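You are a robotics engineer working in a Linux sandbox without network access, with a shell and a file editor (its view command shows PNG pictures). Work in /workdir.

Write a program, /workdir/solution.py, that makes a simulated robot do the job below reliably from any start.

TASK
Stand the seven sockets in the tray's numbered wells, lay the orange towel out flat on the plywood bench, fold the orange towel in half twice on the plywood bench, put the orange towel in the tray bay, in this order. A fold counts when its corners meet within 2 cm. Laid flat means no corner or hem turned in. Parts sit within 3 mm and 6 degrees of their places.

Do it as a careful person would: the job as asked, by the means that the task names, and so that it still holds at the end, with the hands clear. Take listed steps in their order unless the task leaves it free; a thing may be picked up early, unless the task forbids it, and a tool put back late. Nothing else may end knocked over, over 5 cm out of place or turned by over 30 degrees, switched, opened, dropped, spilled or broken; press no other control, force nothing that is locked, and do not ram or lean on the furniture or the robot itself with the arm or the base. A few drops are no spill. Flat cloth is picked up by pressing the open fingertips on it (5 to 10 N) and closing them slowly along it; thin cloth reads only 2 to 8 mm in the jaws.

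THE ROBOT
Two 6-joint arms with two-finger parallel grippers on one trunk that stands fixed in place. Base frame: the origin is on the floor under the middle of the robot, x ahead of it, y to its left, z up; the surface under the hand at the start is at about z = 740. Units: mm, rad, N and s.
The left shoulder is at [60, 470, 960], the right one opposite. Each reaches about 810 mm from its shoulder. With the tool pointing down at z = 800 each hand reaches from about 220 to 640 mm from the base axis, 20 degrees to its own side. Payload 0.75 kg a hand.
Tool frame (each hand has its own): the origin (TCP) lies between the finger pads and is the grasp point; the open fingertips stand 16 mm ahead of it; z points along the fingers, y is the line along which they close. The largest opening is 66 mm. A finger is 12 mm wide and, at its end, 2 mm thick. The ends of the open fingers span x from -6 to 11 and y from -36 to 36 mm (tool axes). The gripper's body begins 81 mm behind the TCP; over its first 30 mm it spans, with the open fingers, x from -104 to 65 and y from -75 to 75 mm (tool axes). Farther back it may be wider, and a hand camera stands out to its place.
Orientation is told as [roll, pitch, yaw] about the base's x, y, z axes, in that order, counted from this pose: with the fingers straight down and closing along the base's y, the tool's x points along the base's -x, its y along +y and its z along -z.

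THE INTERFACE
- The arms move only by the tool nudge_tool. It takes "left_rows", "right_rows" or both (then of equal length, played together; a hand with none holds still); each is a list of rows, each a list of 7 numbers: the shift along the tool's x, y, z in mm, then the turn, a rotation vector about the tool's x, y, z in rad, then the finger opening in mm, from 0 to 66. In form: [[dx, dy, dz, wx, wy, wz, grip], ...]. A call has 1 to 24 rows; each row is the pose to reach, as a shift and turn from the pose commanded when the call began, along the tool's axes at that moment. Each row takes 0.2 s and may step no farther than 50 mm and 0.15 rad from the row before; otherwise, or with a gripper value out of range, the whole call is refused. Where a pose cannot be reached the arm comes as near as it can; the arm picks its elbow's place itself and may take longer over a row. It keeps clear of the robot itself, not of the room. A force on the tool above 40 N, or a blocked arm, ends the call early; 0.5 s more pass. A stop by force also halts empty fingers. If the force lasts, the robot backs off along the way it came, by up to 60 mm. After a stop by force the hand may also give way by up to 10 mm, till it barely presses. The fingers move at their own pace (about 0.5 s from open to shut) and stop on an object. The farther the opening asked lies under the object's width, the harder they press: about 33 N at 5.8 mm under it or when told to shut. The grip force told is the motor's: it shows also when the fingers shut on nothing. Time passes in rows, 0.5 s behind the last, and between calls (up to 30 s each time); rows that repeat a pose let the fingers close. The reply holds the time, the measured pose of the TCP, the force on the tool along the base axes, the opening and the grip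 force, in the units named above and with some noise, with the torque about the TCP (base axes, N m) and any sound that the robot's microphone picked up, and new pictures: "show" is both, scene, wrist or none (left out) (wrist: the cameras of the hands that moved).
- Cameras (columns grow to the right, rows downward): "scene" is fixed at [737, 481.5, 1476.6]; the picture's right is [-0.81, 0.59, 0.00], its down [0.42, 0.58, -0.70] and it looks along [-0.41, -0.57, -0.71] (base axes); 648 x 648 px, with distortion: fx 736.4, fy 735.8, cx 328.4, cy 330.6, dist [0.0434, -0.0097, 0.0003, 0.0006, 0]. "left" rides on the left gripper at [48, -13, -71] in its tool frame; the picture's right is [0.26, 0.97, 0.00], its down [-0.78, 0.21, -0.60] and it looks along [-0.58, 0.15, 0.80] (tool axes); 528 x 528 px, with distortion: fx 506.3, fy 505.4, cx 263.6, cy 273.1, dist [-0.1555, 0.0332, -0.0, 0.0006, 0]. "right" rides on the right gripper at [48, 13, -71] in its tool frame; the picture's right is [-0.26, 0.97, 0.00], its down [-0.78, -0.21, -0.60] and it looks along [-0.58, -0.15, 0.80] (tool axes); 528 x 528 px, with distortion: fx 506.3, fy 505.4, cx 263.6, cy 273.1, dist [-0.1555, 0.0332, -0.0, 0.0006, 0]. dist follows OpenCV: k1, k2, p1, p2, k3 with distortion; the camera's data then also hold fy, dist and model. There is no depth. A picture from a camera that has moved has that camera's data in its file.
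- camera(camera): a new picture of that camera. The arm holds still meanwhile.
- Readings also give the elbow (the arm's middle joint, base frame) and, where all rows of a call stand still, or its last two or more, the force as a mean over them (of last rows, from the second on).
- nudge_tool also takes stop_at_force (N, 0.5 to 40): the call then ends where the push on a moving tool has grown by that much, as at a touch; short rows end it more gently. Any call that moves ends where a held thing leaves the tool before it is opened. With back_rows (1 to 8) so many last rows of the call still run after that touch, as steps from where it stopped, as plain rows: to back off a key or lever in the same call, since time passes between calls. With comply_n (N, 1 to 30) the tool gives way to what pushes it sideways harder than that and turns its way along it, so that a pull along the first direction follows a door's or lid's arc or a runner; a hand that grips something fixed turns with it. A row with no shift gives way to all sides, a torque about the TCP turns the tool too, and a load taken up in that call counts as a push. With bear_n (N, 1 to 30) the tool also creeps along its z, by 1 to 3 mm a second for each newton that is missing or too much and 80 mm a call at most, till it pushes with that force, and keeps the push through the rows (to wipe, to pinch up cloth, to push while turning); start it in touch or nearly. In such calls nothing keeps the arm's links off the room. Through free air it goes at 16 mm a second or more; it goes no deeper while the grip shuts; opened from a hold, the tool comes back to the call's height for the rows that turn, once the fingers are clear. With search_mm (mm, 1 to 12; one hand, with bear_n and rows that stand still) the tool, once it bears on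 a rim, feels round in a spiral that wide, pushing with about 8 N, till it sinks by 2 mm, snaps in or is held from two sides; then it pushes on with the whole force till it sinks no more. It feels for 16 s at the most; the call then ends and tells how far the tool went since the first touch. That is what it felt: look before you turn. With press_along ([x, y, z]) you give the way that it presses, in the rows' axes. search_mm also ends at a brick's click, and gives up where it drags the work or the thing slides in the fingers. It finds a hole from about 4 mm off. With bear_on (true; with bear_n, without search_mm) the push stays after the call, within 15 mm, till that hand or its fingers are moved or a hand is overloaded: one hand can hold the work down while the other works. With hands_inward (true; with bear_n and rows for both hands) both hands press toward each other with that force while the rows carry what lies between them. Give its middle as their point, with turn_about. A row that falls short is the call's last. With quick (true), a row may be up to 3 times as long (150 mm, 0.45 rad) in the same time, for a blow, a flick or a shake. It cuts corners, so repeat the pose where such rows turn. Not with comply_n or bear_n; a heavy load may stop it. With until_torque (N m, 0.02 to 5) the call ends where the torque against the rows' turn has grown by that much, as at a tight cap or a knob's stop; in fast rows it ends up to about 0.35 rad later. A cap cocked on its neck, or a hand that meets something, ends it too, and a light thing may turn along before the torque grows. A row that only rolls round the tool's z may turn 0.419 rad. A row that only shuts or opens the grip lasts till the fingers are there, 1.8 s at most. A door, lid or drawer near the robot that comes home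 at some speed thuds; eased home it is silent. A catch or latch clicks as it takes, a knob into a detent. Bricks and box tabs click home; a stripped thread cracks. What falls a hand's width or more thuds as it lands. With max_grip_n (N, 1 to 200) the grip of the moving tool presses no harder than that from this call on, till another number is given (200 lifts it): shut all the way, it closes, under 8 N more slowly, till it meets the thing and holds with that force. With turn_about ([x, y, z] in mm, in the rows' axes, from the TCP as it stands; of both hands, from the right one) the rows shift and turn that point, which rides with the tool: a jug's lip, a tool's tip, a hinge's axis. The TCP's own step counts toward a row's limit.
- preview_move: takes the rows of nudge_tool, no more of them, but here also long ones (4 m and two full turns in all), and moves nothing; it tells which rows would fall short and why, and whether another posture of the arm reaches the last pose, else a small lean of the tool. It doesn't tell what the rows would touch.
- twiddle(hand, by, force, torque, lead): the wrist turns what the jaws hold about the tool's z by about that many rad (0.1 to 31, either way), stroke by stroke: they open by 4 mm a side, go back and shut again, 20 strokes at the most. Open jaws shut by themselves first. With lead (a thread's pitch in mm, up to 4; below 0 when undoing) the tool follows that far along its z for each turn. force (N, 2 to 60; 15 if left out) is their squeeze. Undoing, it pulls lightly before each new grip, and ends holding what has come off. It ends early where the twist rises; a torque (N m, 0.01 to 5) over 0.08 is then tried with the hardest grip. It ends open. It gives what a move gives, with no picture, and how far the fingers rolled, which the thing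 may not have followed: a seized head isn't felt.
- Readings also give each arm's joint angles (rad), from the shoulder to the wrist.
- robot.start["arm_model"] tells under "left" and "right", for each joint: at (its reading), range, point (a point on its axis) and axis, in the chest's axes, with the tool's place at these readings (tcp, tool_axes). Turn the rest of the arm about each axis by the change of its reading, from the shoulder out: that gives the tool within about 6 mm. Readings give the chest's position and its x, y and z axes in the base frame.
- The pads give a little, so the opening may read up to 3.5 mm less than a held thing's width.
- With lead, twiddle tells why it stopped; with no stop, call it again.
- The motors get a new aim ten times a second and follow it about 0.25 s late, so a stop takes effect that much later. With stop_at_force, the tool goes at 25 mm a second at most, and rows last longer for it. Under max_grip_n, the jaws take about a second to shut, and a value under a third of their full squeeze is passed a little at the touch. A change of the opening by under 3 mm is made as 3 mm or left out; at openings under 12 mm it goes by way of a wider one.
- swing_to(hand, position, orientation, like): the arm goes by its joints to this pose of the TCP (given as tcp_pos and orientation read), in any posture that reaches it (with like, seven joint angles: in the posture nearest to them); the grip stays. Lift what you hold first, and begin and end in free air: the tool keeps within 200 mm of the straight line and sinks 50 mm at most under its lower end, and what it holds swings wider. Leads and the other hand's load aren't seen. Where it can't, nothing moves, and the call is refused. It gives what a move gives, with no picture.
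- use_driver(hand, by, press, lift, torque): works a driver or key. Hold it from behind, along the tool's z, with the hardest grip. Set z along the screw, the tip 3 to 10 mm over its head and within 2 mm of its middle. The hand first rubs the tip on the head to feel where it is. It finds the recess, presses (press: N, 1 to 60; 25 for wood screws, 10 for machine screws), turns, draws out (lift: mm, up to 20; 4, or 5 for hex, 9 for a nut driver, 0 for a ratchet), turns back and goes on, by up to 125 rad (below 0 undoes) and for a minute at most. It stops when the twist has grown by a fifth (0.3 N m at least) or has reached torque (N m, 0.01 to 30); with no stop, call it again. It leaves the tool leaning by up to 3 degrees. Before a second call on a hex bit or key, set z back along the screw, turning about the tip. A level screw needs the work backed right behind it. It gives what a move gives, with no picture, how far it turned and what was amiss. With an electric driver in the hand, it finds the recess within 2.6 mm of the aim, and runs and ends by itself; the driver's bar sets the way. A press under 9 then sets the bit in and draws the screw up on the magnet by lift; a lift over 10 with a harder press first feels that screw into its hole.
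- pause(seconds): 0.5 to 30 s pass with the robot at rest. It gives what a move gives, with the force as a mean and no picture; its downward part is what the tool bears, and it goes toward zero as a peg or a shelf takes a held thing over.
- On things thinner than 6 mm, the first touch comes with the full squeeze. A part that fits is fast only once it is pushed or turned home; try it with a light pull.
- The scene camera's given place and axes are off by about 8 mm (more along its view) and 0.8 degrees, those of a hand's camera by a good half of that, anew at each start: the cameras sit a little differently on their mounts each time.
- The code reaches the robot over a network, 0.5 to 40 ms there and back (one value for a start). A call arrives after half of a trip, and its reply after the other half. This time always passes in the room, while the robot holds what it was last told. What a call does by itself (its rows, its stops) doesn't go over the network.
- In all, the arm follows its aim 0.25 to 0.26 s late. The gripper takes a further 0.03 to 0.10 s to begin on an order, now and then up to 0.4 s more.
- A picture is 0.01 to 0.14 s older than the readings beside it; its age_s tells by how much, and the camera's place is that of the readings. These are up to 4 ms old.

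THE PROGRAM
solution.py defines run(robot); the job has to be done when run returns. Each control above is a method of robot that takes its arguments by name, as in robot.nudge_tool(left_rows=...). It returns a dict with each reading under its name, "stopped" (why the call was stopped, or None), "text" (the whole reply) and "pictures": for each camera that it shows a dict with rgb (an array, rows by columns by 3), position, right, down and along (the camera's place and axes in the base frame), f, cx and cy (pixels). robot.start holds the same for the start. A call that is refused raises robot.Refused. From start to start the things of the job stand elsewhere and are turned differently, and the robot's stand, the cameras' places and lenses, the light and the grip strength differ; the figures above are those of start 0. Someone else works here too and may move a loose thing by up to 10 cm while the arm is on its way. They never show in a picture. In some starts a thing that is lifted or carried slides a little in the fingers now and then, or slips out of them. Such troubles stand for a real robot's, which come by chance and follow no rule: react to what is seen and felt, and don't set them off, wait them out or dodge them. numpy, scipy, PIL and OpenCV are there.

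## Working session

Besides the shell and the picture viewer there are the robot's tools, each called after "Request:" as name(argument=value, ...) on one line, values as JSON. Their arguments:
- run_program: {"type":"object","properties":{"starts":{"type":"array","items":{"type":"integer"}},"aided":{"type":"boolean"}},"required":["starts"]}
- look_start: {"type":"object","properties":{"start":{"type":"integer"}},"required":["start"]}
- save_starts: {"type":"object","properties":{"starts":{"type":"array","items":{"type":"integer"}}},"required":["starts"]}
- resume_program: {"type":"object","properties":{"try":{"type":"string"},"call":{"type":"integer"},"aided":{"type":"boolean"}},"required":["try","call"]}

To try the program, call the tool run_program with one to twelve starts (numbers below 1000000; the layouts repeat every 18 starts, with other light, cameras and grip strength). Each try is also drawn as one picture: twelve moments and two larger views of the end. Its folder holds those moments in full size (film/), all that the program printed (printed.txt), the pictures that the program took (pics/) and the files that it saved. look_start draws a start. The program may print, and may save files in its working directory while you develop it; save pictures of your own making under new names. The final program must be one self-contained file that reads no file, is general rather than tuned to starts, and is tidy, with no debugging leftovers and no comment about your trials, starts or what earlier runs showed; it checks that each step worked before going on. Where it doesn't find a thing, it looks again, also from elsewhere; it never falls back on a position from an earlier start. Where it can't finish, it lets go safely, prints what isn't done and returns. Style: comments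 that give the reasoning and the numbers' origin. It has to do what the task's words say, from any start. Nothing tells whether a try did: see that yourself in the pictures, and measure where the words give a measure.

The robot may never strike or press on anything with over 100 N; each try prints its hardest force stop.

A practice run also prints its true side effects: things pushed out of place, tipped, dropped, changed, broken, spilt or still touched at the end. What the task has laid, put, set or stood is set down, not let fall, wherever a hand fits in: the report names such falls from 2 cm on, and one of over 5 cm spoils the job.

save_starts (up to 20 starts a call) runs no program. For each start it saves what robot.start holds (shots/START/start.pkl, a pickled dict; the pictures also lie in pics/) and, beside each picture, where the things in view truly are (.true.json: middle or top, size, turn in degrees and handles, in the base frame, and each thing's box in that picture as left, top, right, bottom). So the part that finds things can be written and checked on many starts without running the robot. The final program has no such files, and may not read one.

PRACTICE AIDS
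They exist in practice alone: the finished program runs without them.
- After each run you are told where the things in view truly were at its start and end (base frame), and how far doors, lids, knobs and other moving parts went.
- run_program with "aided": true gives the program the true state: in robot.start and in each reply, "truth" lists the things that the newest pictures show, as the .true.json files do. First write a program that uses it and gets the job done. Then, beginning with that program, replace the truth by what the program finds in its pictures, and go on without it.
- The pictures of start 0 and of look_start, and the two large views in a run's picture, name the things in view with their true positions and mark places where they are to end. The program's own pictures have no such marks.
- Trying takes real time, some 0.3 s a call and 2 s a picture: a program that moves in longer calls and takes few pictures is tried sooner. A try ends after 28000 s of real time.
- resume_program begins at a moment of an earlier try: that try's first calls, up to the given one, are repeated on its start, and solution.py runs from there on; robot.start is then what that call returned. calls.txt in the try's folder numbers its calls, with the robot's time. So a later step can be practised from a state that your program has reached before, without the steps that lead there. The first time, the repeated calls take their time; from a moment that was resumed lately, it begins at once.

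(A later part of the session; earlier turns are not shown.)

```bash
cd /workdir; sed -n 1,260p src/e_sockets.py
```

```text
# ======================================================================================
# Sockets
# ======================================================================================

# Outer diameter and height of each size, measured in pictures; a well is 1.8 mm wider.
DIAMETER = dict(zip(SIZES, (16.2, 18.8, 21.7, 24.7, 27.5, 31.1, 34.5)))
HEIGHT = dict(zip(SIZES, (37.0, 38.0, 39.0, 40.0, 42.0, 43.0, 45.0)))
DRIVE = {size: 9.5 if size < 17 else 12.7 for size in SIZES}
CHAMFER, WELL_DEPTH = 1.0, 14.2
# Fingertips over the socket's foot. A deep grasp keeps the socket from pivoting on the pads,
# and still brings it to within 4 mm of the well's floor.
GRASP_HEIGHT = 12.0
TRAVEL = BENCH + 70.0       # clears seated sockets (53 mm over the bench) and the heap of cloth
SURE = 0.52                 # edge agreement: sockets reach 0.6 to 0.8, clutter 0.4
FAIR = 0.44                 # the flanks of a fallen socket mirror the bench, so it reaches less


class Socket:
    """A socket's size and pose: the middle of its foot, and axes whose z points to its mouth."""

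    def __init__(self, size, foot, axes=np.eye(3), score=0.0):
        self.size, self.foot, self.axes, self.score = size, np.array(foot, float), axes, score
        self.radius, self.height = DIAMETER[size] / 2, HEIGHT[size]

    @classmethod
    def lying(cls, size, ground, towards):
        """A socket on its side over a point of the ground, with its mouth towards a bearing."""
        axes = turn(towards * UP) @ turn(np.pi / 2 * Y_AXIS)
        return cls(size, ground + DIAMETER[size] / 2 * UP - HEIGHT[size] / 2 * axes[:, 2], axes)

    @property
    def top(self):
        return self.foot + self.height * self.axes[:, 2]

    @property
    def middle(self):
        return (self.foot + self.top) / 2

    @property
    def fallen(self):
        return self.tilt > 0.8

    @property
    def tilt(self):
        return float(np.arccos(np.clip(self.axes[2, 2], -1, 1)))

    def body(self):
        """Points round the foot and the mouth."""
        ring = self.radius * np.array([heading(angle) for angle in np.arange(12) * np.pi / 6]) @ self.axes.T
        return np.vstack([self.foot + ring, self.top + ring])

    def distance(self, points):
        """How far points lie outside the socket."""
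        local = (points - self.foot) @ self.axes
        return np.maximum(np.linalg.norm(local[..., :2], axis=-1) - self.radius,
                          np.abs(local[..., 2] - self.height / 2) - self.height / 2)

    def grasp(self, yaw, lean):
        """The tool's pose, with yaw and lean in the socket's own axes, that centres it on the pads."""
        axes = tool_axes(yaw, lean)
        ahead = np.clip(11 * np.tan(lean) - 1.5, 7 - self.radius, self.radius - 7)
        tip = (GRASP_HEIGHT + 7 * np.sin(abs(lean))) * UP + ahead * heading(yaw)
        return self.foot + self.axes @ (tip - TIP * axes[:, 2]), self.axes @ axes

    def carried(self, old, new):
        """This socket after the hand that holds it has gone from one pose to another."""
        spin = new[1] @ old[1].T
        return Socket(self.size, new[0] + spin @ (self.foot - old[0]), spin @ self.axes, self.score)

    def outline(self, eye):
        """The edges that show from eye, about the middle of the mouth: points and directions."""
        r, h, c = self.radius, self.height, CHAMFER
        sight = self.axes.T @ (eye - self.top)
        angle = np.arange(36) * np.pi / 18
        out, along = np.c_[np.cos(angle), np.sin(angle), 0 * angle], np.c_[-np.sin(angle), np.cos(angle), 0 * angle]
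        near = out @ sight > r
        edges = [(r * out - c * UP, along, (out + UP) @ sight > r), (r * out - h * UP, along, near | (sight[2] < -h))]
        if not -h < sight[2] < 0:       # an end shows: the mouth's hexagon, or the square drive in the foot
            z, flats, width = (0, 6, self.size) if sight[2] > 0 else (-h, 4, DRIVE[self.size])
            flat, slide = np.divmod((np.arange(36) + 0.5) * flats / 36, 1)
            side = np.c_[-np.sin(flat * 2 * np.pi / flats), np.cos(flat * 2 * np.pi / flats), 0 * flat]
            hole = width / 2 * (np.cross(side, UP) + 6 / flats * (slide[:, None] - 0.5) * side)
            edges += [((r - c) * out + z * UP, along, ...), (hole + z * UP, side, ...)]
        if norm(sight[:2]) > 1.5 * r:
            for graze in np.array([-1, 1]) * np.arccos(r / norm(sight[:2])):
                line = r * heading(bearing(sight) + graze) - np.linspace(0.15, 0.95, 9)[:, None] * h * UP
                edges.append((line, np.tile(UP, (9, 1)), ...))
        return tuple(np.vstack([edge[k][edge[2]] for edge in edges]) @ self.axes.T for k in (0, 1))

    def fitted(self, view, shifts, turns=(), blurs=(0.8, 0.55, 0.4, 0.28, 0.25, 0.25), count=300):
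        """The pose nearby whose edges run best along those in the picture.

        shifts and turns list the ways in which the pose is unsure, each as long as the doubt.
        Polished steel mirrors its surroundings, so only the edges' direction counts, not their
        sign. The search draws poses at random and closes in on the best (cross-entropy method),
        in a picture blurred by fewer millimetres in each round.
        """
        random = np.random.default_rng(0)
        ways = np.array([[*shift, 0, 0, 0] for shift in shifts] + [[0, 0, 0, *spin] for spin in turns])
        mean, spread, socket = np.zeros(len(ways) + 1), np.diag([1.0] * len(ways) + [0.6]), self
        for blur in blurs:
            points, along = socket.outline(view.pos)
            draws = random.normal(size=(count, len(mean))) @ spread.T
            draws[0] = 0
            steps = draws[:, :-1] @ ways + np.outer(draws[:, -1], np.r_[0, 0, 0, socket.axes[:, 2]])
            spins = Rotation.from_rotvec(steps[:, 3:]).as_matrix()
            # Only the hole shows a turn about the axis; the silhouette must not turn with it.
            tilts = Rotation.from_rotvec(draws[:, :-1] @ ways[:, 3:]).as_matrix()
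            inner = (np.linalg.norm(np.cross(points, socket.axes[:, 2]), axis=1) < self.radius - CHAMFER - 0.01)[None, :, None]
            moved, ahead = (np.where(inner, p @ spins.swapaxes(1, 2), p @ tilts.swapaxes(1, 2))
                            + socket.top + steps[:, None, :3] for p in (points, points + 0.3 * along))
            pixels = blur * view.focal[0] / norm(self.top - view.pos)
            scores = view.agreement(moved, ahead, 2 ** (np.clip(round(2 * np.log2(pixels)), -1, 6) / 2))
            order = np.argsort(0.002 * ((mean + draws)[:, :-1] ** 2).sum(1) - scores)[:count // 10]
            weights = np.linspace(1, 0.1, len(order)) ** 2
            best = np.average(draws[order], 0, weights)
            spread = np.linalg.cholesky(1.2 * np.cov(draws[order].T, aweights=weights) + 0.04 * spread @ spread.T)
            mean, step = mean + best, np.average(steps[order], 0, weights)
            axes = turn(step[3:]) @ socket.axes
            socket = Socket(self.size, socket.top + step[:3] - self.height * axes[:, 2], axes, scores[order[0]])
        return socket


def spot_standing(view, tray, near, reach):
    """The upright sockets that a picture shows round a point; on the tray only if that point is.

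    Rings of each size are tried all over the picture, rectified at the height of the mouths;
    the best places are then fitted with the whole outline of the sizes that come into question.
    """
    grid, level = Grid(near[:2] - reach, near[:2] + reach, 0.8), tray.ground(near) + HEIGHT[17]
    flat = view.rectified(grid, level)
    edges = flat.edges(1.2) * flat.free
    offset = (np.indices((53, 53)).T - 26) @ [1, 1j] * grid.step
    scores = []
    for size in SIZES:
        rings = sum(np.exp(-((np.abs(offset) - radius) / 0.9) ** 2) for radius in (DIAMETER[size] / 2 - 0.3, 0.53 * size))
        kernel = rings * np.exp(2j * np.angle(offset)) / rings.sum()
        scores.append(sum(cv2.filter2D(part(edges).astype(np.float32), -1, part(kernel)) for part in (np.real, np.imag)))
    found = []
    for index in peaks(np.max(scores, 0) * ((tray.distance(grid.points(level)) > 4) | (tray.distance(near) < 0)), 10, 0.25)[:10]:
        pixel, likely = view.project(at(grid.place(index), level)), np.argmax([score[index] for score in scores])
        guesses = [Socket(size, at(view.hit(pixel, z + HEIGHT[size]), z))
                   for size in SIZES[max(likely - 1, 0):likely + 3] for z in BENCH + np.array([0, TRAY_FLOOR, TRAY_ROW_TOP])]
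        fits = [guess.fitted(view, np.diag([1, 1, 0.5]), count=200) for guess in guesses if tray.ground(guess.foot) == guess.foot[2]]
        found += sorted((fit for fit in fits if fit.score > SURE), key=lambda fit: -fit.score)[:1]
    return found


def fit_lying(view, tray, size, middle, towards):
    """A socket lying about along a bearing, fitted with its mouth at the one end and at the other."""
    guesses = (Socket.lying(size, at(middle, tray.ground(middle)), towards + k * np.pi) for k in (0, 1))
    return [guess.fitted(view, np.diag([2.5, 2.5, 0.5]), [0.08 * UP], (1.2, 0.8, 0.55, 0.4, 0.28, 0.25), 200) for guess in guesses]


def spot_lying(view, tray, near, reach, sizes):
    """The fallen sockets of these sizes round a point: patches of grey steel on the warm wood."""
    grid = Grid(near[:2] - reach, near[:2] + reach, 1.0)
    points, (red, _, blue) = grid.points(BENCH + 14), cv2.split(cv2.GaussianBlur(view.rgb.astype(np.float32), (0, 0), 1.0) + 8)
    warmth, seen = view.resample(points, np.log(red / blue))
    seen &= tray.local(points)[..., 0] > -255
    labels, count = ndimage.label(ndimage.binary_opening(seen & (warmth < 0.55 * np.median(warmth[seen])), iterations=3))
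    found = []
    for label in range(1, count + 1):
        patch = points[labels == label]
        middle, sides, angle = cv2.minAreaRect(patch[:, :2].astype(np.float32))
        likely = sorted((size for size in sizes if 0.5 < len(patch) / (DIAMETER[size] * HEIGHT[size]) < 1.6),
                        key=lambda size: abs(DIAMETER[size] - min(sides)))
        fits = [fit for size in likely[:3] for k in (0, 1) if 28 < sides[k] < 62
                for fit in fit_lying(view, tray, size, at(middle, BENCH), np.radians(angle + 90 * k))]
        dbg("   patch", np.round(middle), np.round(sides), [(f.size, round(float(f.score), 2)) for f in fits]) if fits else None  #DBG
        found += sorted((fit for fit in fits if fit.score > FAIR), key=lambda fit: -fit.score)[:1]
    return found


class SocketWork(Cell):
    """Finds the sockets and stands each in its well."""

    def __init__(self, robot):
        super().__init__(robot)
        self.loose = []         # sockets known to be outside their wells
        self.seated = set()     # sizes seen standing in their wells
        self.cloth = []         # points of the bench seen covered by the towel
        self.mirages = []       # places where a close look showed no socket

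    def in_well(self, size):
        return Socket(size, self.tray.well(size) - WELL_DEPTH * UP)

    def obstacles(self, without=None):
        return [s for s in self.loose if s is not without] + [self.in_well(size) for size in self.seated]

    def missing(self):
        return sorted(set(SIZES) - {socket.size for socket in self.obstacles()})

    # ---- finding ----

    def remember(self, sockets):
        """Note sightings; of two of one size or at one place, the surer stands."""
        for socket in sockets:
            refuted = sum(norm(socket.middle - place) < 10 for place in self.mirages)
            rivals = [s for s in self.loose if s.size == socket.size or norm(s.middle - socket.middle) < 15]
            if (socket.size not in self.seated and refuted < 1 + 2 * (socket.score > 0.62)
                    and all(norm(self.in_well(size).middle - socket.middle) > 15 for size in self.seated)
                    and all((not socket.fallen, socket.score) > (not s.fallen, s.score) for s in rivals)):
                self.loose = [s for s in self.loose if s not in rivals] + [socket]

    def shows_seated(self, view, size):
        """True if the picture shows the socket standing on the floor of its well, 14 mm under the rim."""
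        wanted = self.in_well(size)
        seen = wanted.fitted(view, np.diag([1.5, 1.5, 2]), 0.03 * np.eye(3)[:2])
        dbg("check", size, seen.score, seen.top - wanted.top, np.degrees(seen.tilt))  #DBG
        return seen.score > SURE and norm(seen.top - wanted.top) < 6

    def review_wells(self):
        """Look along the row: find the tray anew, and see which sockets stand in their wells."""
        known, self.seated = self.seated, set()
        for y in (-60, 60, -120, 120):
            arm = self.look_down(self.tray.place(WELL_X, y, 40), 300)
            if arm:
                view = self.look(arm)
                fitted, _, agree = snap_to_tray(view, self.tray, 120, known)
                moved = tray_as_seen(self.tray, view, fitted, self.tray.well(17))
                dbg("review", agree, moved.well(17) - self.tray.well(17))  #DBG
                if agree > 60 and norm(moved.well(17) - self.tray.well(17)) > 6:
                    self.tray = moved
                self.seated |= {size for size in set(SIZES) - self.seated if self.shows_seated(view, size)}
            if y > 0 and self.seated >= known:
                return

    def survey(self, first=None):
        """Look down on the bench, place after place, until all loose sockets are found."""
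        strip = [self.tray.place(-170, y, 30) for y in (130, -30, -190, -350)]
        wider = [self.tray.place(x, y, 30) for x, y in ((-190, 270), (-200, 50), (-200, -110), (-20, 70), (-20, -70), (-60, -260),
                                                        (-150, -480), (-30, 230), (80, -260), (60, -450))]
        self.loose, self.cloth, views = [], [], []
        for target in ([] if first is None else [at(first, BENCH + 30)]) + strip + wider:
            arm = self.look_down(target, 330)
            if arm:
                views.append((self.look(arm), target))
                view = views[-1][0]
                self.remember(spot_standing(view, self.tray, target, 190))
                places = Grid(target - 190, target + 190, 6).points(BENCH + 10)
                orange, seen = view.resample(places, view.orange(self.tray))
                self.cloth += list(places[seen & (orange > 0.5)])
            # Edges tell a fallen socket's size poorly, so those are sought once the others are known.
            for view, place in views if len(views) >= len(strip) or len(self.missing()) == 1 else ():
                for socket in self.obstacles():
                    view.hide(socket.body(), 3)
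                self.remember(spot_lying(view, self.tray, place, 190, self.missing()))
            dbg("survey", target, [(s.size, s.foot[:2].round(1), round(s.score, 2), int(s.fallen)) for s in self.loose])  #DBG
            if not self.missing():
                return

    def find_mouth(self, socket):
        """A fallen socket as seen from beyond its ends, or None if it is no longer there."""
        line, lead, fits = bearing(socket.axes[:, 2]), 0.0, []
        for towards in sorted((line, line + np.pi), key=lambda angle: -np.cos(angle)):
            arm = self.look_down(socket.middle, 260, unit(heading(towards) - UP))
            if arm and abs(lead) < 0.06:
                view = self.look(arm)
                seen = fit_lying(view, self.tray, socket.size, socket.middle, line)
```

```bash
cd /workdir; sed -n 260,520p src/e_sockets.py
```

```text
                seen = fit_lying(view, self.tray, socket.size, socket.middle, line)
                dbg("mouth", socket.size, [round(float(f.score), 2) for f in seen], unit(view.pos - socket.middle) @ heading(line))  #DBG
                if max(fit.score for fit in seen) > FAIR:
                    lead, fits = lead + seen[0].score - seen[1].score, seen
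            if abs(lead) > 0.06:
                break
        return fits[int(lead < 0)] if fits else None

    def close_look(self, arm, socket):
        """The socket as seen from just behind the grasp, or None if it is no longer there."""
        view = self.look(arm)
        if socket.fallen:
            seen = [socket.fitted(view, np.diag([2, 2, 0.5]), [0.04 * UP], (1.2, 0.8, 0.55, 0.4, 0.28))]
        else:
            seen = spot_standing(view, self.tray, socket.foot, 45)
        return max((s for s in seen if norm(s.foot - socket.foot) < 12 and s.score > FAIR), key=lambda s: s.score, default=None)

    # ---- planning ----

    def best_grasp(self, arm, socket, lean, spare, others):
        """Cost and pose of the roomiest grasp with this lean; a fallen socket leaves one yaw only."""
        best = (np.inf, None)
        for yaw in [bearing(socket.axes.T @ UP * -lean)] if socket.fallen else np.arange(48) * np.pi / 24:
            pos, axes = socket.grasp(yaw, lean)
            if arm.reaches(pos, axes) and arm.reaches(pos + 70 * UP, axes, 10):
                cost = 0.5 * abs(arm.angles(pos, axes)[5])
                if cost < best[0]:
                    room = self.clearance((pos, axes), 2 * socket.radius + spare, others, self.cloth)
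                    best = min(best, (cost + 0.12 * max(8 - room, 0) ** 2, (pos, axes)), key=lambda option: option[0])
        return best

    def plan(self, socket, goal):
        """The cheapest way to make socket into goal: cost, arm, and the tool's pose at both.

        The hand's body clears the bench up to a lean of 0.85 rad, just enough to right a fallen
        socket: it is taken leaning from its mouth's side, and stood up leaning the other way.
        """
        others, best = self.obstacles(socket), (np.inf, None, None, None)
        leans = np.arange(0, 0.61, 0.1)
        if socket.fallen:
            leans = np.outer((1.57, 1.35, 1.1) if goal.fallen else (0.82,), (1, -1)).ravel()
        for lean in leans:
            for arm in self.arms:
                cost = 8 * (abs(lean) - leans[0]) ** 2
                start = self.best_grasp(arm, socket, lean, 14, others) if cost < best[0] else (np.inf, None)
                if cost + start[0] < best[0]:
                    end = self.best_grasp(arm, goal, lean, 10, others)
                    best = min(best, (cost + start[0] + end[0], arm, start[1], end[1]), key=lambda option: option[0])
        return best

    def free_places(self, socket):
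        """Places on the bench with room for the socket, those between the arms first."""
        places = [self.tray.place(x, y - self.tray.pos[1], 0) for y in sorted(range(-250, 251, 25), key=abs) for x in (-190, -215, -160)]
        return [place for place in places if self.tray.distance(place) > 40
                and all(s.distance(place + 10 * UP) > 42 for s in self.obstacles(socket))
                and np.linalg.norm(np.reshape(self.cloth, (-1, 3)) - place, axis=1).min(initial=99) > 35]

    def stopover(self, socket):
        """A pose on the free bench that the socket can be given, and from which it can go on."""
        places = self.free_places(socket)
        steps = [(Socket(socket.size, place), self.in_well(socket.size)) for place in places]
        if socket.fallen:
            steps += [(Socket.lying(socket.size, place, k * np.pi / 4), Socket(socket.size, place)) for place in places for k in range(8)]
        loose, self.loose = self.loose, [s for s in self.loose if s is not socket]
        goal = next((goal for limit in (4, 6) for goal, then in steps
                     if self.plan(socket, goal)[0] < limit and self.plan(goal, then)[0] < limit), None)
        self.loose = loose
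        return goal

    def next_step(self, socket):
        """The socket's next pose, and plan's way to it."""
        goal = self.in_well(socket.size)
        way = (np.inf, None, None, None) if socket.fallen else self.plan(socket, goal)
        stop = self.stopover(socket) if way[0] > 6 else None
        return (stop, self.plan(socket, stop)) if stop else (goal, way)

    # ---- handling ----

    def pick(self, arm, socket, pose):
        """Grasp the socket. Returns it if the fingers' gap fits its size (the pads give by 3.5 mm)."""
        miss = self.creep(arm, pose, pose[1][:, 2], (42, 22, 8, 0), grip=2 * socket.radius + 14)
        for _ in range(2):
            if norm(miss) > 2.5:
                miss = self.creep(arm, pose, UP, (0,))
        dbg("pick miss", miss)  #DBG
        if norm(miss) < 5:
            self.set_grip(arm, 0, rows=2)
            size = min(SIZES, key=lambda size: abs(DIAMETER[size] - 0.6 - arm.gap)) if socket.fallen else socket.size
            if -4.0 < arm.gap - DIAMETER[size] < 0.8:
                return Socket(size, socket.foot, socket.axes)
        self.let_go(arm, 2 * socket.radius + 14)
        return None

    def let_go(self, arm, opening):
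        """Open the fingers and draw them back along their length."""
        self.set_grip(arm, opening, rows=2)
        pos, axes = arm.goal
        self.move(arm, (pos + axes[:, 2] * 70 / axes[2, 2], axes), step=18)

    def look_in_hand(self, arm, expected):
        """Measure how the socket sits in the fingers. Returns it, or None, and the picture."""
        view, (x, y, z) = self.look(arm), arm.pose[1].T
        bare = view.placed(view.pos, view.axes)
        bare.free = np.ones_like(view.free)
        held = expected.fitted(bare, [2 * x, 1.5 * y, 2 * z], [0.03 * x, 0.06 * y])
        if held.score < 0.6:        # it has slid or pivoted on the pads
            guesses = [Socket(held.size, arm.tip + turn(pivot * y) @ (expected.foot - arm.tip) + slide * z, turn(pivot * y) @ expected.axes)
                       for slide in (-4, 0, 5, 10, 15) for pivot in (-0.4, -0.2, 0, 0.2, 0.4)]
            held = max((guess.fitted(bare, [3 * x, 1.5 * y, 3 * z], [0.03 * x, 0.1 * y], (1.2, 0.8, 0.55, 0.4, 0.28), 200)
                        for guess in guesses), key=lambda fit: fit.score)
        held = held.fitted(bare, [0.5 * x, 0.4 * y, 0.5 * z], [0.012 * x, 0.02 * y], (0.28, 0.25, 0.2, 0.2))
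        dbg("in hand", held.score, "foot", arm.pose[1].T @ (held.foot - arm.tip), "change", arm.pose[1].T @ (held.foot - expected.foot), np.degrees(held.tilt))  #DBG
        return held if held.score > SURE else None, view

    def follow_tray(self, view, hidden):
        """Correct the tray's place by a close picture, if that shows enough of its edges."""
        for socket in hidden:
            view.hide(socket.body(), 4)
        fitted, _, agree = fit_to_tray(view, self.tray, (14, 9, 6, 4, 3), [0.002, 0.002, 0.012, 3, 3, 0.5])
        dbg("tray", agree)  #DBG
        if agree >= 14:
            self.tray = tray_as_seen(self.tray, view, fitted, self.tray.well(hidden[0].size))

    def sink(self, arm, held, axes):
        """Feel the held socket into its well with the tool turned to axes; True once it is in.

        Every move leaves the wrist about a millimetre off, which is all the play there is. So
        the foot is kept pressed on the rim by some 3 N (the arm yields 1 mm to a newton) and
        steered by the readings, in a widening spiral, until it sinks. Harder, it would pivot
        between the pads or drag the tray.
        """
        well, (pos, now) = self.tray.well(held.size), arm.pose
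        hold = now.T @ (held.foot - pos)
        enough = min(WELL_DEPTH, (axes @ (TIP * UP - hold))[2] - 5.5 * abs(axes[2, 0])) - 3
        self.creep(arm, (well + 2 * UP - axes @ hold, axes), -UP, (32, 18, 8, 3, 0))
        lag, push, last = (arm.goal[0] - arm.pose[0])[2], 3.0, -np.inf
        for step in range(18):
            pos, now = arm.pose
            miss = well - pos - now @ hold
            dbg("   sink", step, miss)  #DBG
            if miss[2] > enough:
                return True
            if miss[2] > 2:     # inside: the wall steers, and only its friction has to be overcome
                push, steer = push + 1.5 if miss[2] < last + 1 else 3.5, 0.3 * miss
            else:
                push, steer = 3.0, 0.8 * (miss + 0.16 * max(step - 5, 0) * heading(2.0 * step))
            if push > 9:
                break
            last = miss[2]
            self.play({arm: [(at(arm.goal[0] + steer, pos[2] + lag - push), arm.goal[1])]})
        return False

    def seat(self, arm, held, pose):
        """Bring the held socket over its well and stand it there. Returns it if it is still held."""
        axes = pose[1]
        for _ in range(5):
            hold = arm.pose[1].T @ (held.foot - arm.pose[0])
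            # Looking from behind the grasp shows the well's rim beside the socket's foot.
            over = self.tray.well(held.size) - axes @ hold + axes[:, 2] * (TRAVEL - 3 - BENCH - TRAY_ROW_TOP) / axes[2, 2]
            before = arm.pose
            self.move(arm, (at(arm.goal[0], max(arm.goal[0][2], over[2] + 8)), arm.goal[1]), (over + 8 * UP, axes), (over, axes), step=30)
            if arm.gap < held.radius:
                return None
            held = held.carried(before, arm.pose)
            seen, view = self.look_in_hand(arm, held)
            if seen is None:
                break
            self.follow_tray(view, [seen] + self.obstacles())
            before = arm.pose
            axes = turn(np.cross(seen.axes[:, 2], UP)) @ before[1]
            if self.sink(arm, seen, axes):
                return self.let_go(arm, 2 * held.radius + 10)
            held = seen.carried(before, arm.pose)
        return held

    def set_down(self, arm, held, goal, pose):
        """Put the held socket on the bench. False if it is lost on the way."""
        before = arm.pose
        over = pose[0] + (TRAVEL - BENCH) * UP
        self.move(arm, (at(arm.goal[0], max(arm.goal[0][2], over[2])), arm.goal[1]), (over, pose[1]), step=30)
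        if arm.gap < held.radius:
            return False
        held = self.look_in_hand(arm, held.carried(before, arm.pose))[0] or held.carried(before, arm.pose)
        axes = turn(np.cross(held.axes[:, 2], goal.axes[:, 2])) @ arm.pose[1]
        miss = self.creep(arm, (goal.foot - axes @ arm.pose[1].T @ (held.foot - arm.pose[0]), axes), -UP, (30, 12, 3, -2))
        dbg("set down", miss, arm.force)  #DBG
        self.let_go(arm, 2 * held.radius + 14)
        self.loose.append(goal)
        return True

    def put_back(self, arm, held):
        """Stand a socket that will not go into its well on the nearest free place."""
        for place in sorted(self.free_places(held), key=lambda place: norm(place - held.foot)):
            for spin in (0, 0.5, -0.5, 1, -1):
                goal = Socket(held.size, place, turn(spin * UP) @ turn(np.cross(held.axes[:, 2], UP)) @ held.axes)
                pose = (place + goal.axes @ held.axes.T @ (arm.pose[0] - held.foot), goal.axes @ held.axes.T @ arm.pose[1])
                if arm.reaches(*pose) and self.clearance(pose, 2 * held.radius + 14, self.obstacles()) > 3:
                    return self.set_down(arm, held, goal, pose)
        raise Stuck("there is no room to put a socket down")

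    def transfer(self, socket):
        """Take one socket a step nearer to its well. False if things are not as believed."""
        self.loose.remove(socket)
        seen = self.find_mouth(socket) if socket.fallen else socket
        for _ in range(3):
            if seen is None:
                self.mirages.append(socket.middle)
                return False
            socket, (goal, (cost, arm, start, end)) = seen, self.next_step(seen)
            dbg("TRANSFER", socket.size, socket.foot, socket.axes[:, 2], "to", goal.foot, goal.axes[:, 2], cost, arm and arm.name)  #DBG
            if arm is None:
                return False
            self.park(self.other(arm))
            self.travel(arm, (start[0] + start[1][:, 2] * 62 / start[1][2, 2], start[1]), grip=OPEN)
            seen = self.close_look(arm, socket)
            dbg("close", seen and (seen.size, seen.foot - socket.foot, seen.score))  #DBG
            if seen and seen.size == socket.size and norm(seen.foot - socket.foot) < 4:
                break
        else:
            return False
        held = self.pick(arm, seen, (start[0] + at(seen.middle - socket.middle, 0), start[1]))
        if held is None:
            return False
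        if self.tray.distance(goal.foot) > 0:
            goal = Socket.lying(held.size, at(goal.middle, BENCH), bearing(goal.axes[:, 2])) if goal.fallen else Socket(held.size, goal.foot)
            return self.set_down(arm, held, goal, end)
        held = self.seat(arm, held, end)
        if held and arm.gap > held.radius:
            self.put_back(arm, held)
        elif arm.grip > 0:
            self.set_grip(arm, OPEN)
            self.seated |= {size for size in [seen.size] if self.shows_seated(self.look(arm), size)}
        return seen.size in self.seated

    def stand_sockets(self):
        self.survey()
        for _ in range(4 * len(SIZES)):
            # The roomiest first: each one gone makes room for the rest. Fallen ones need the most.
            socket = min(self.loose, default=None, key=lambda s: 1e3 if s.fallen else min(self.plan(s, self.in_well(s.size))[0], 1e4))
            if socket is None or not self.transfer(socket):
                self.review_wells()
                if len(self.seated) == len(SIZES):
                    return
                self.survey(socket and socket.middle)
                if socket is None and not self.loose:
                    break
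        raise Stuck(f"sockets not in their wells: {sorted(set(SIZES) - self.seated)}")
```

```bash
cd /workdir; sed -n 1,250p src/f_towel.py
```

```text
# ======================================================================================
# The towel
# ======================================================================================

LONG, SHORT, THICK = 434.0, 290.0, 4.0      # the towel, measured in pictures
DIAGONAL = float(np.hypot(LONG, SHORT))
# Fingertips tend to slide over flat cloth. Set down on either side of a corner, this far from
# its point, they push its hems up instead.
INSET, STRADDLE = 21.0, 64.0
SPAN = 410.0        # between the hands when a long hem is just taut
# Where the left hand lays its corner, from the bench's edge and from the tray's side: this it
# reaches wherever the tray stands, clear of the tray and of the robot's stand.
NEAR, SIDE = 58.0, 44.0
END_PINCH = {2: (0.19, 42.0), 4: (0.34, 46.0)}      # by layers: the hand's roll and opening
ROUNDS = 24         # a job without mishap takes seven


class Tip:
    """A point of the towel's outline that may be a corner."""

    def __init__(self, point, inward, score):
        self.point, self.inward, self.score = point, inward, score

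    @property
    def hold(self):
        return self.point + INSET * self.inward


class Shape:
    """The towel's outline on the bench, as points 1 mm apart, counter-clockwise."""

    def __init__(self, grid, mask):
        contour = max(cv2.findContours(mask.astype(np.uint8), cv2.RETR_EXTERNAL, cv2.CHAIN_APPROX_NONE)[0], key=len)
        ring = ndimage.gaussian_filter1d(grid.place(contour[:, 0, ::-1]), 1.2, axis=0, mode="wrap")
        self.area = cv2.contourArea(ring.astype(np.float32), True)
        ring, self.area = ring[::int(np.sign(self.area)) or 1], abs(self.area)
        run = np.r_[0, np.cumsum(np.linalg.norm(np.diff(ring, axis=0), axis=1))]
        steps = np.arange(run[-1])
        self.ring = np.c_[np.interp(steps, run, ring[:, 0]), np.interp(steps, run, ring[:, 1]), np.full(len(steps), BENCH)]
        self.middle = at(grid.place(np.argwhere(mask).mean(0)), BENCH)

    def straight(self, index, way):
        """The outline leaving a point: a point on it, its direction and how far it runs straight."""
        line = None
        for length in (20, 26, 34, 44, 58, 75, 100):
            points = self.ring[(index + way * np.arange(4, length)) % len(self.ring)]
            mean = points.mean(0)
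            along = np.linalg.svd(points - mean, full_matrices=False)[2][0]
            if line and np.abs(np.cross(points - mean, along)[:, 2]).max() > 1.3:
                break
            line = mean, along * np.sign(along @ (points[-1] - points[0])), length
        return line

    def tips(self):
        """The outline's points, scored by how like a corner they are.

        Two hems meet sharply, square or (where the corner is creased) narrower, and run on
        straight; where folds make a point, it is blunt or its sides bend.
        """
        back, ahead = (np.roll(self.ring, k, 0) - self.ring for k in (16, -16))
        bend = np.arctan2(np.cross(ahead, back)[:, 2], (ahead * back).sum(1)) % (2 * np.pi)
        found = []
        for index in np.flatnonzero((bend == ndimage.minimum_filter1d(bend, 25, mode="wrap")) & (bend < 2.3)):
            (p, a, run_a), (q, b, run_b) = self.straight(index, 1), self.straight(index, -1)
            angle = np.arccos(np.clip(a @ b, -1, 1))
            meet = p + a * np.cross(q - p, b)[2] / (np.cross(a, b)[2] + 1e-9)
            blunt = norm(meet - self.ring[index]) * np.tan(angle / 2)
            square = np.exp(-((angle - np.pi / 2) / (0.22 if angle > np.pi / 2 else 0.75)) ** 2)
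            score = square * np.sqrt(min(run_a, 60) * min(run_b, 60)) / 60 / (1 + (blunt / 4) ** 2)
            found.append(Tip(self.ring[index], unit(a + b), max(score, 0.02)))
            found[-1].features = (angle, blunt, run_a, run_b)  #DBG
        return sorted(found, key=lambda tip: -tip.score)

    def box(self):
        """Corners of the smallest rectangle round it: near left, near right, far right, far left."""
        corners = cv2.boxPoints(cv2.minAreaRect(self.ring[:, :2].astype(np.float32)))
        corners = np.c_[corners, np.full(4, BENCH)]
        return corners[np.argsort([(bearing(c - corners.mean(0)) - np.pi / 2) % (2 * np.pi) for c in corners])]

    def corners(self):
        """The outline's points that reach farthest into the corners of its box."""
        box = self.box()
        outward = [unit(unit(c - box[k - 1]) + unit(c - box[(k + 1) % 4])) for k, c in enumerate(box)]
        return [Tip(self.ring[(self.ring @ out).argmax()], -out, 1.0) for out in outward]

    def fits(self, length, width, short, over):
        """True if this is a rectangle with straight sides, none too short or too long by so much."""
        corners = np.array([tip.point for tip in self.corners()])
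        sides = np.linalg.norm(corners - np.roll(corners, -1, 0), axis=1)
        sides = np.roll(sides, int(sides[0] < sides[1])) - [length, width, length, width]
        rim = np.linspace(corners, np.roll(corners, -1, 0), 16).reshape(-1, 1, 3)
        bow = np.linalg.norm(rim - self.ring, axis=2).min(1).max()
        dbg("fits", length, width, sides, bow, self.area / length / width) if abs(self.area / length / width - 1) < 0.2 else None  #DBG
        return -short < sides.min() and sides.max() < over and bow < 18 and self.area > 0.95 * length * width


class TowelWork(Cell):
    """Spreads the towel, folds it and lays it in the bay."""

    def __init__(self, robot):
        super().__init__(robot)
        self.let_go_at = []     # where the hands last let go of the towel, and how sure that it was a corner
        self.random = np.random.default_rng(0)

    def spot(self, x, y, z=0.0):
        """A point of the free bench right of the tray: x from the bench's edge, y from the tray's side."""
        return self.tray.place(-250 + x, -TRAY_HALF[1] - y, z)

    def in_wells(self):
        return [Socket(size, self.tray.well(size) - WELL_DEPTH * UP) for size in SIZES]

    # ---- finding ----

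    def scan(self, near=None):
        """Look down on the towel until its whole outline has been seen."""
        grid = Grid(self.spot(-90, 700), self.spot(560, -330), 1.0)
        points, cover = grid.points(BENCH + THICK), np.full(grid.shape, np.inf)
        searches = [self.spot(x, y) for x, y in ((170, 230), (330, 120), (330, 400), (100, 480), (200, -150))]
        target, mask, tried = searches.pop(0) if near is None else near, None, []
        for _ in range(8):
            arm = self.look_down(target, 450) or self.look_down(target, 330)
            tried.append(target)
            if arm:
                view = self.look(arm)
                orange, seen = view.resample(points, view.orange(self.tray))
                cover = np.where(seen, np.minimum(cover, orange), cover)    # folds hide bench, never the reverse
            labels, count = ndimage.label(ndimage.binary_closing(np.isfinite(cover) & (cover > 0.3), iterations=3))
            sizes = np.bincount(labels.ravel())[1:]
            if not count or sizes.max() < 2000:
                if not searches:
                    break
                target = searches.pop(0)
                continue
            mask = ndimage.binary_fill_holes(labels == 1 + sizes.argmax())
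            unseen = points[ndimage.binary_dilation(mask, iterations=3) & ~mask & np.isinf(cover)]
            if len(unseen) < 12:
                break
            # Aim a little beyond the unseen stretch that lies farthest from all aims so far.
            edge = unseen[np.min([np.linalg.norm(unseen - aim, axis=1) for aim in tried], 0).argmax()]
            target = unseen[np.linalg.norm(unseen - edge, axis=1) < 250].mean(0)
        if mask is None:
            raise Stuck("the towel is not to be seen")
        shape = Shape(grid, mask)
        dbg_scan(self, grid, mask, shape)  #DBG
        return shape

    # ---- handling ----

    def pinch_pose(self, arm, point, along, goal=None, turned=0.0, opening=STRADDLE):
        """The best pose for a pinch whose ridge runs about along this direction, or None.

        The wrist must be left room to turn the cloth by an angle on its way to goal.
        """
        best, out = (np.inf, None), arm.outward(point)
        swing = 0.0 if goal is None else turned - wrap(arm.outward(goal) - out)
        for off in (0, -0.25, 0.25, -0.5, 0.5) if (point - self.spot(0, 0)) @ heading(self.tray.yaw) > 6 else ():
            towards = out + wrap(bearing(along) + off - out, np.pi)
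            for yaw in (towards, towards + np.pi):
                spin = max(abs(wrap(yaw - out)), abs(wrap(yaw - out) + swing))
                pose = arm.holding_pose(point + THICK * UP, yaw, towards, most=0.7) if spin < 2.75 else None
                if pose and self.clearance((pose[0] + 3 * UP, pose[1]), opening, self.in_wells()) > 3:
                    cost = 2 * abs(off) + 0.2 * spin + norm(lean_and_yaw(pose[1])[0])
                    best = min(best, (cost, pose), key=lambda option: option[0])
        return best[1]

    def pinch(self, arm, pose, opening=STRADDLE, force=5.0, follow=np.zeros(3)):
        """Press the fingertips on the cloth and close them slowly. True if cloth is in the jaws.

        The hand moves by follow for each millimetre that a finger closes.
        """
        self.park(*[other for other in self.arms if other is not arm and other.grip > 0])
        self.travel(arm, (pose[0] + 45 * UP, pose[1]), grip=opening)
        miss = self.creep(arm, (pose[0] + 3 * UP, pose[1]), -UP, (20, 8, 0))
        press = dict(bear_n=force, press_along=[float(k) for k in arm.command[1].T @ -UP])
        if force > 5:
            self.set_grip(arm, opening, 6, **press)
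            dbg('pressed', arm.tip, 'outer z', arm.tip[2] - BENCH - arm.gap / 2 * abs(arm.pose[1][2, 1]), arm.force)  #DBG
        for _ in range(3):      # cloth that slides off a pad is taken for a loss, and halts the fingers
            grips = np.r_[[arm.gap] * 5, np.linspace(arm.gap - 4, 0, 12), 0, 0]
            (pos, axes), closed = arm.goal, (arm.gap - np.maximum(grips, 8)).clip(0) / 2
            if not self.play({arm: [(pos + k * follow, axes) for k in closed]}, {arm: grips}, **press):
                break
        dbg("pinch", arm.name, "miss", miss, "tip", arm.tip, "lean", norm(lean_and_yaw(pose[1])[0]), "force", arm.force, "GAP", arm.gap)  #DBG
        return arm.gap > 1.0

    def end_pose(self, arm, end, way, layers):
        """The pose with one fingertip on the bench before a folded end and the other on its layers.

        way points into the cloth. The hand is rolled by the layers' thickness. None if out of reach.
        """
        out, (roll, opening) = arm.outward(end), END_PINCH[layers]
        yaw = out + wrap(bearing(way) + np.pi / 2 - out, np.pi)
        for pitch in np.arange(0, 0.31, 0.03):
            axes = turn(roll * np.cross(way, UP)) @ tool_axes(yaw, pitch)
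            across = axes[:, 1] * np.sign(axes[:, 1] @ way)
            pos = end - 8 * way + opening / 2 * across - TIP * axes[:, 2]
            if arm.reaches(pos, axes) and self.clearance((pos + 3 * UP, axes), opening, self.in_wells()) > 3:
                return pos, axes
        return None

    def pinch_end(self, arm, pose, way, layers):
        """Push a folded end up against the finger that stays on it. True if all layers are in the jaws."""
        self.pinch(arm, pose, END_PINCH[layers][1], 10.0, way - abs(pose[1][2, 1]) * UP)
        return arm.gap > 2.0 * layers

    def sweep(self, routes, speed=150.0, **options):
        """Lead the fingertips through lists of (point, yaw), the arms in step, at this many mm/s."""
        routes = {arm: [(arm.goal[0] + TIP * arm.goal[1][:, 2], lean_and_yaw(arm.goal[1])[1])] + list(route)
                  for arm, route in routes.items()}
        paths = {arm: [] for arm in routes}
        for leg in range(len(next(iter(routes.values()))) - 1):
            count = max(int(np.ceil(norm(route[leg + 1][0] - route[leg][0]) / (0.2 * speed) + 1e-6)) for route in routes.values())
            for arm, route in routes.items():
                (a, _), (b, _) = route[leg:leg + 2]
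                yaw_a, yaw_b = (arm.outward(p) + wrap(yaw - arm.outward(p)) for p, yaw in route[leg:leg + 2])
                for k in np.arange(1, count + 1) / count:
                    paths[arm].append(self.carrying_pose(arm, a + k * (b - a), yaw_a + k * (yaw_b - yaw_a)))
        return self.play({arm: path + path[-1:] for arm, path in paths.items()}, **options)

    @staticmethod
    def carrying_pose(arm, tip, yaw):
        """The most upright pose for the fingertips at a point, or as near to it as they come."""
        out = arm.outward(tip)
        towards = out + np.pi * (norm((tip - arm.shoulder)[:2]) < 300)
        for short in range(0, 400, 5):
            pose = arm.holding_pose(tip - short * heading(out), yaw, towards, most=1.7, slack=10)
            if pose:
                return pose
        raise Stuck(f"the {arm.name} hand does not reach {tip.round()}")

    def release(self, *arms, opening=30.0):
        self.play({arm: [arm.goal] * 4 for arm in arms}, {arm: np.linspace(8, opening, 4) for arm in arms})
        self.play({arm: arm.glide(arm.goal, (arm.goal[0] + 70 * UP, arm.goal[1]), 20) for arm in arms})

    def give_up_hold(self):
        """After a miss or a slip: lower what still hangs in a hand onto the free bench, and let go."""
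        for arm in self.arms:
            if arm.grip == 0 and arm.gap > 1.0 and arm.tip[2] > BENCH + 40:
                self.park(self.other(arm)) if self.other(arm).gap <= 1.0 else None
                yaw = lean_and_yaw(arm.goal[1])[1]
                self.sweep({arm: [(at(self.spot(230, 200), arm.tip[2]), yaw), (self.spot(80, 90, 40), yaw)]})
        for arm in self.arms:
            if arm.grip < OPEN:
                self.release(arm)

    def trail_pose(self, tip):
        """The right hand's pinch for trail (or None), the line's two ends and the turn on the way."""
        start, end = self.spot(320, 410), self.spot(55, 15)
        turned = wrap(bearing(start - end) - bearing(tip.inward))
        return self.pinch_pose(self.right, tip.hold, tip.inward, end, turned), start, end, turned
```

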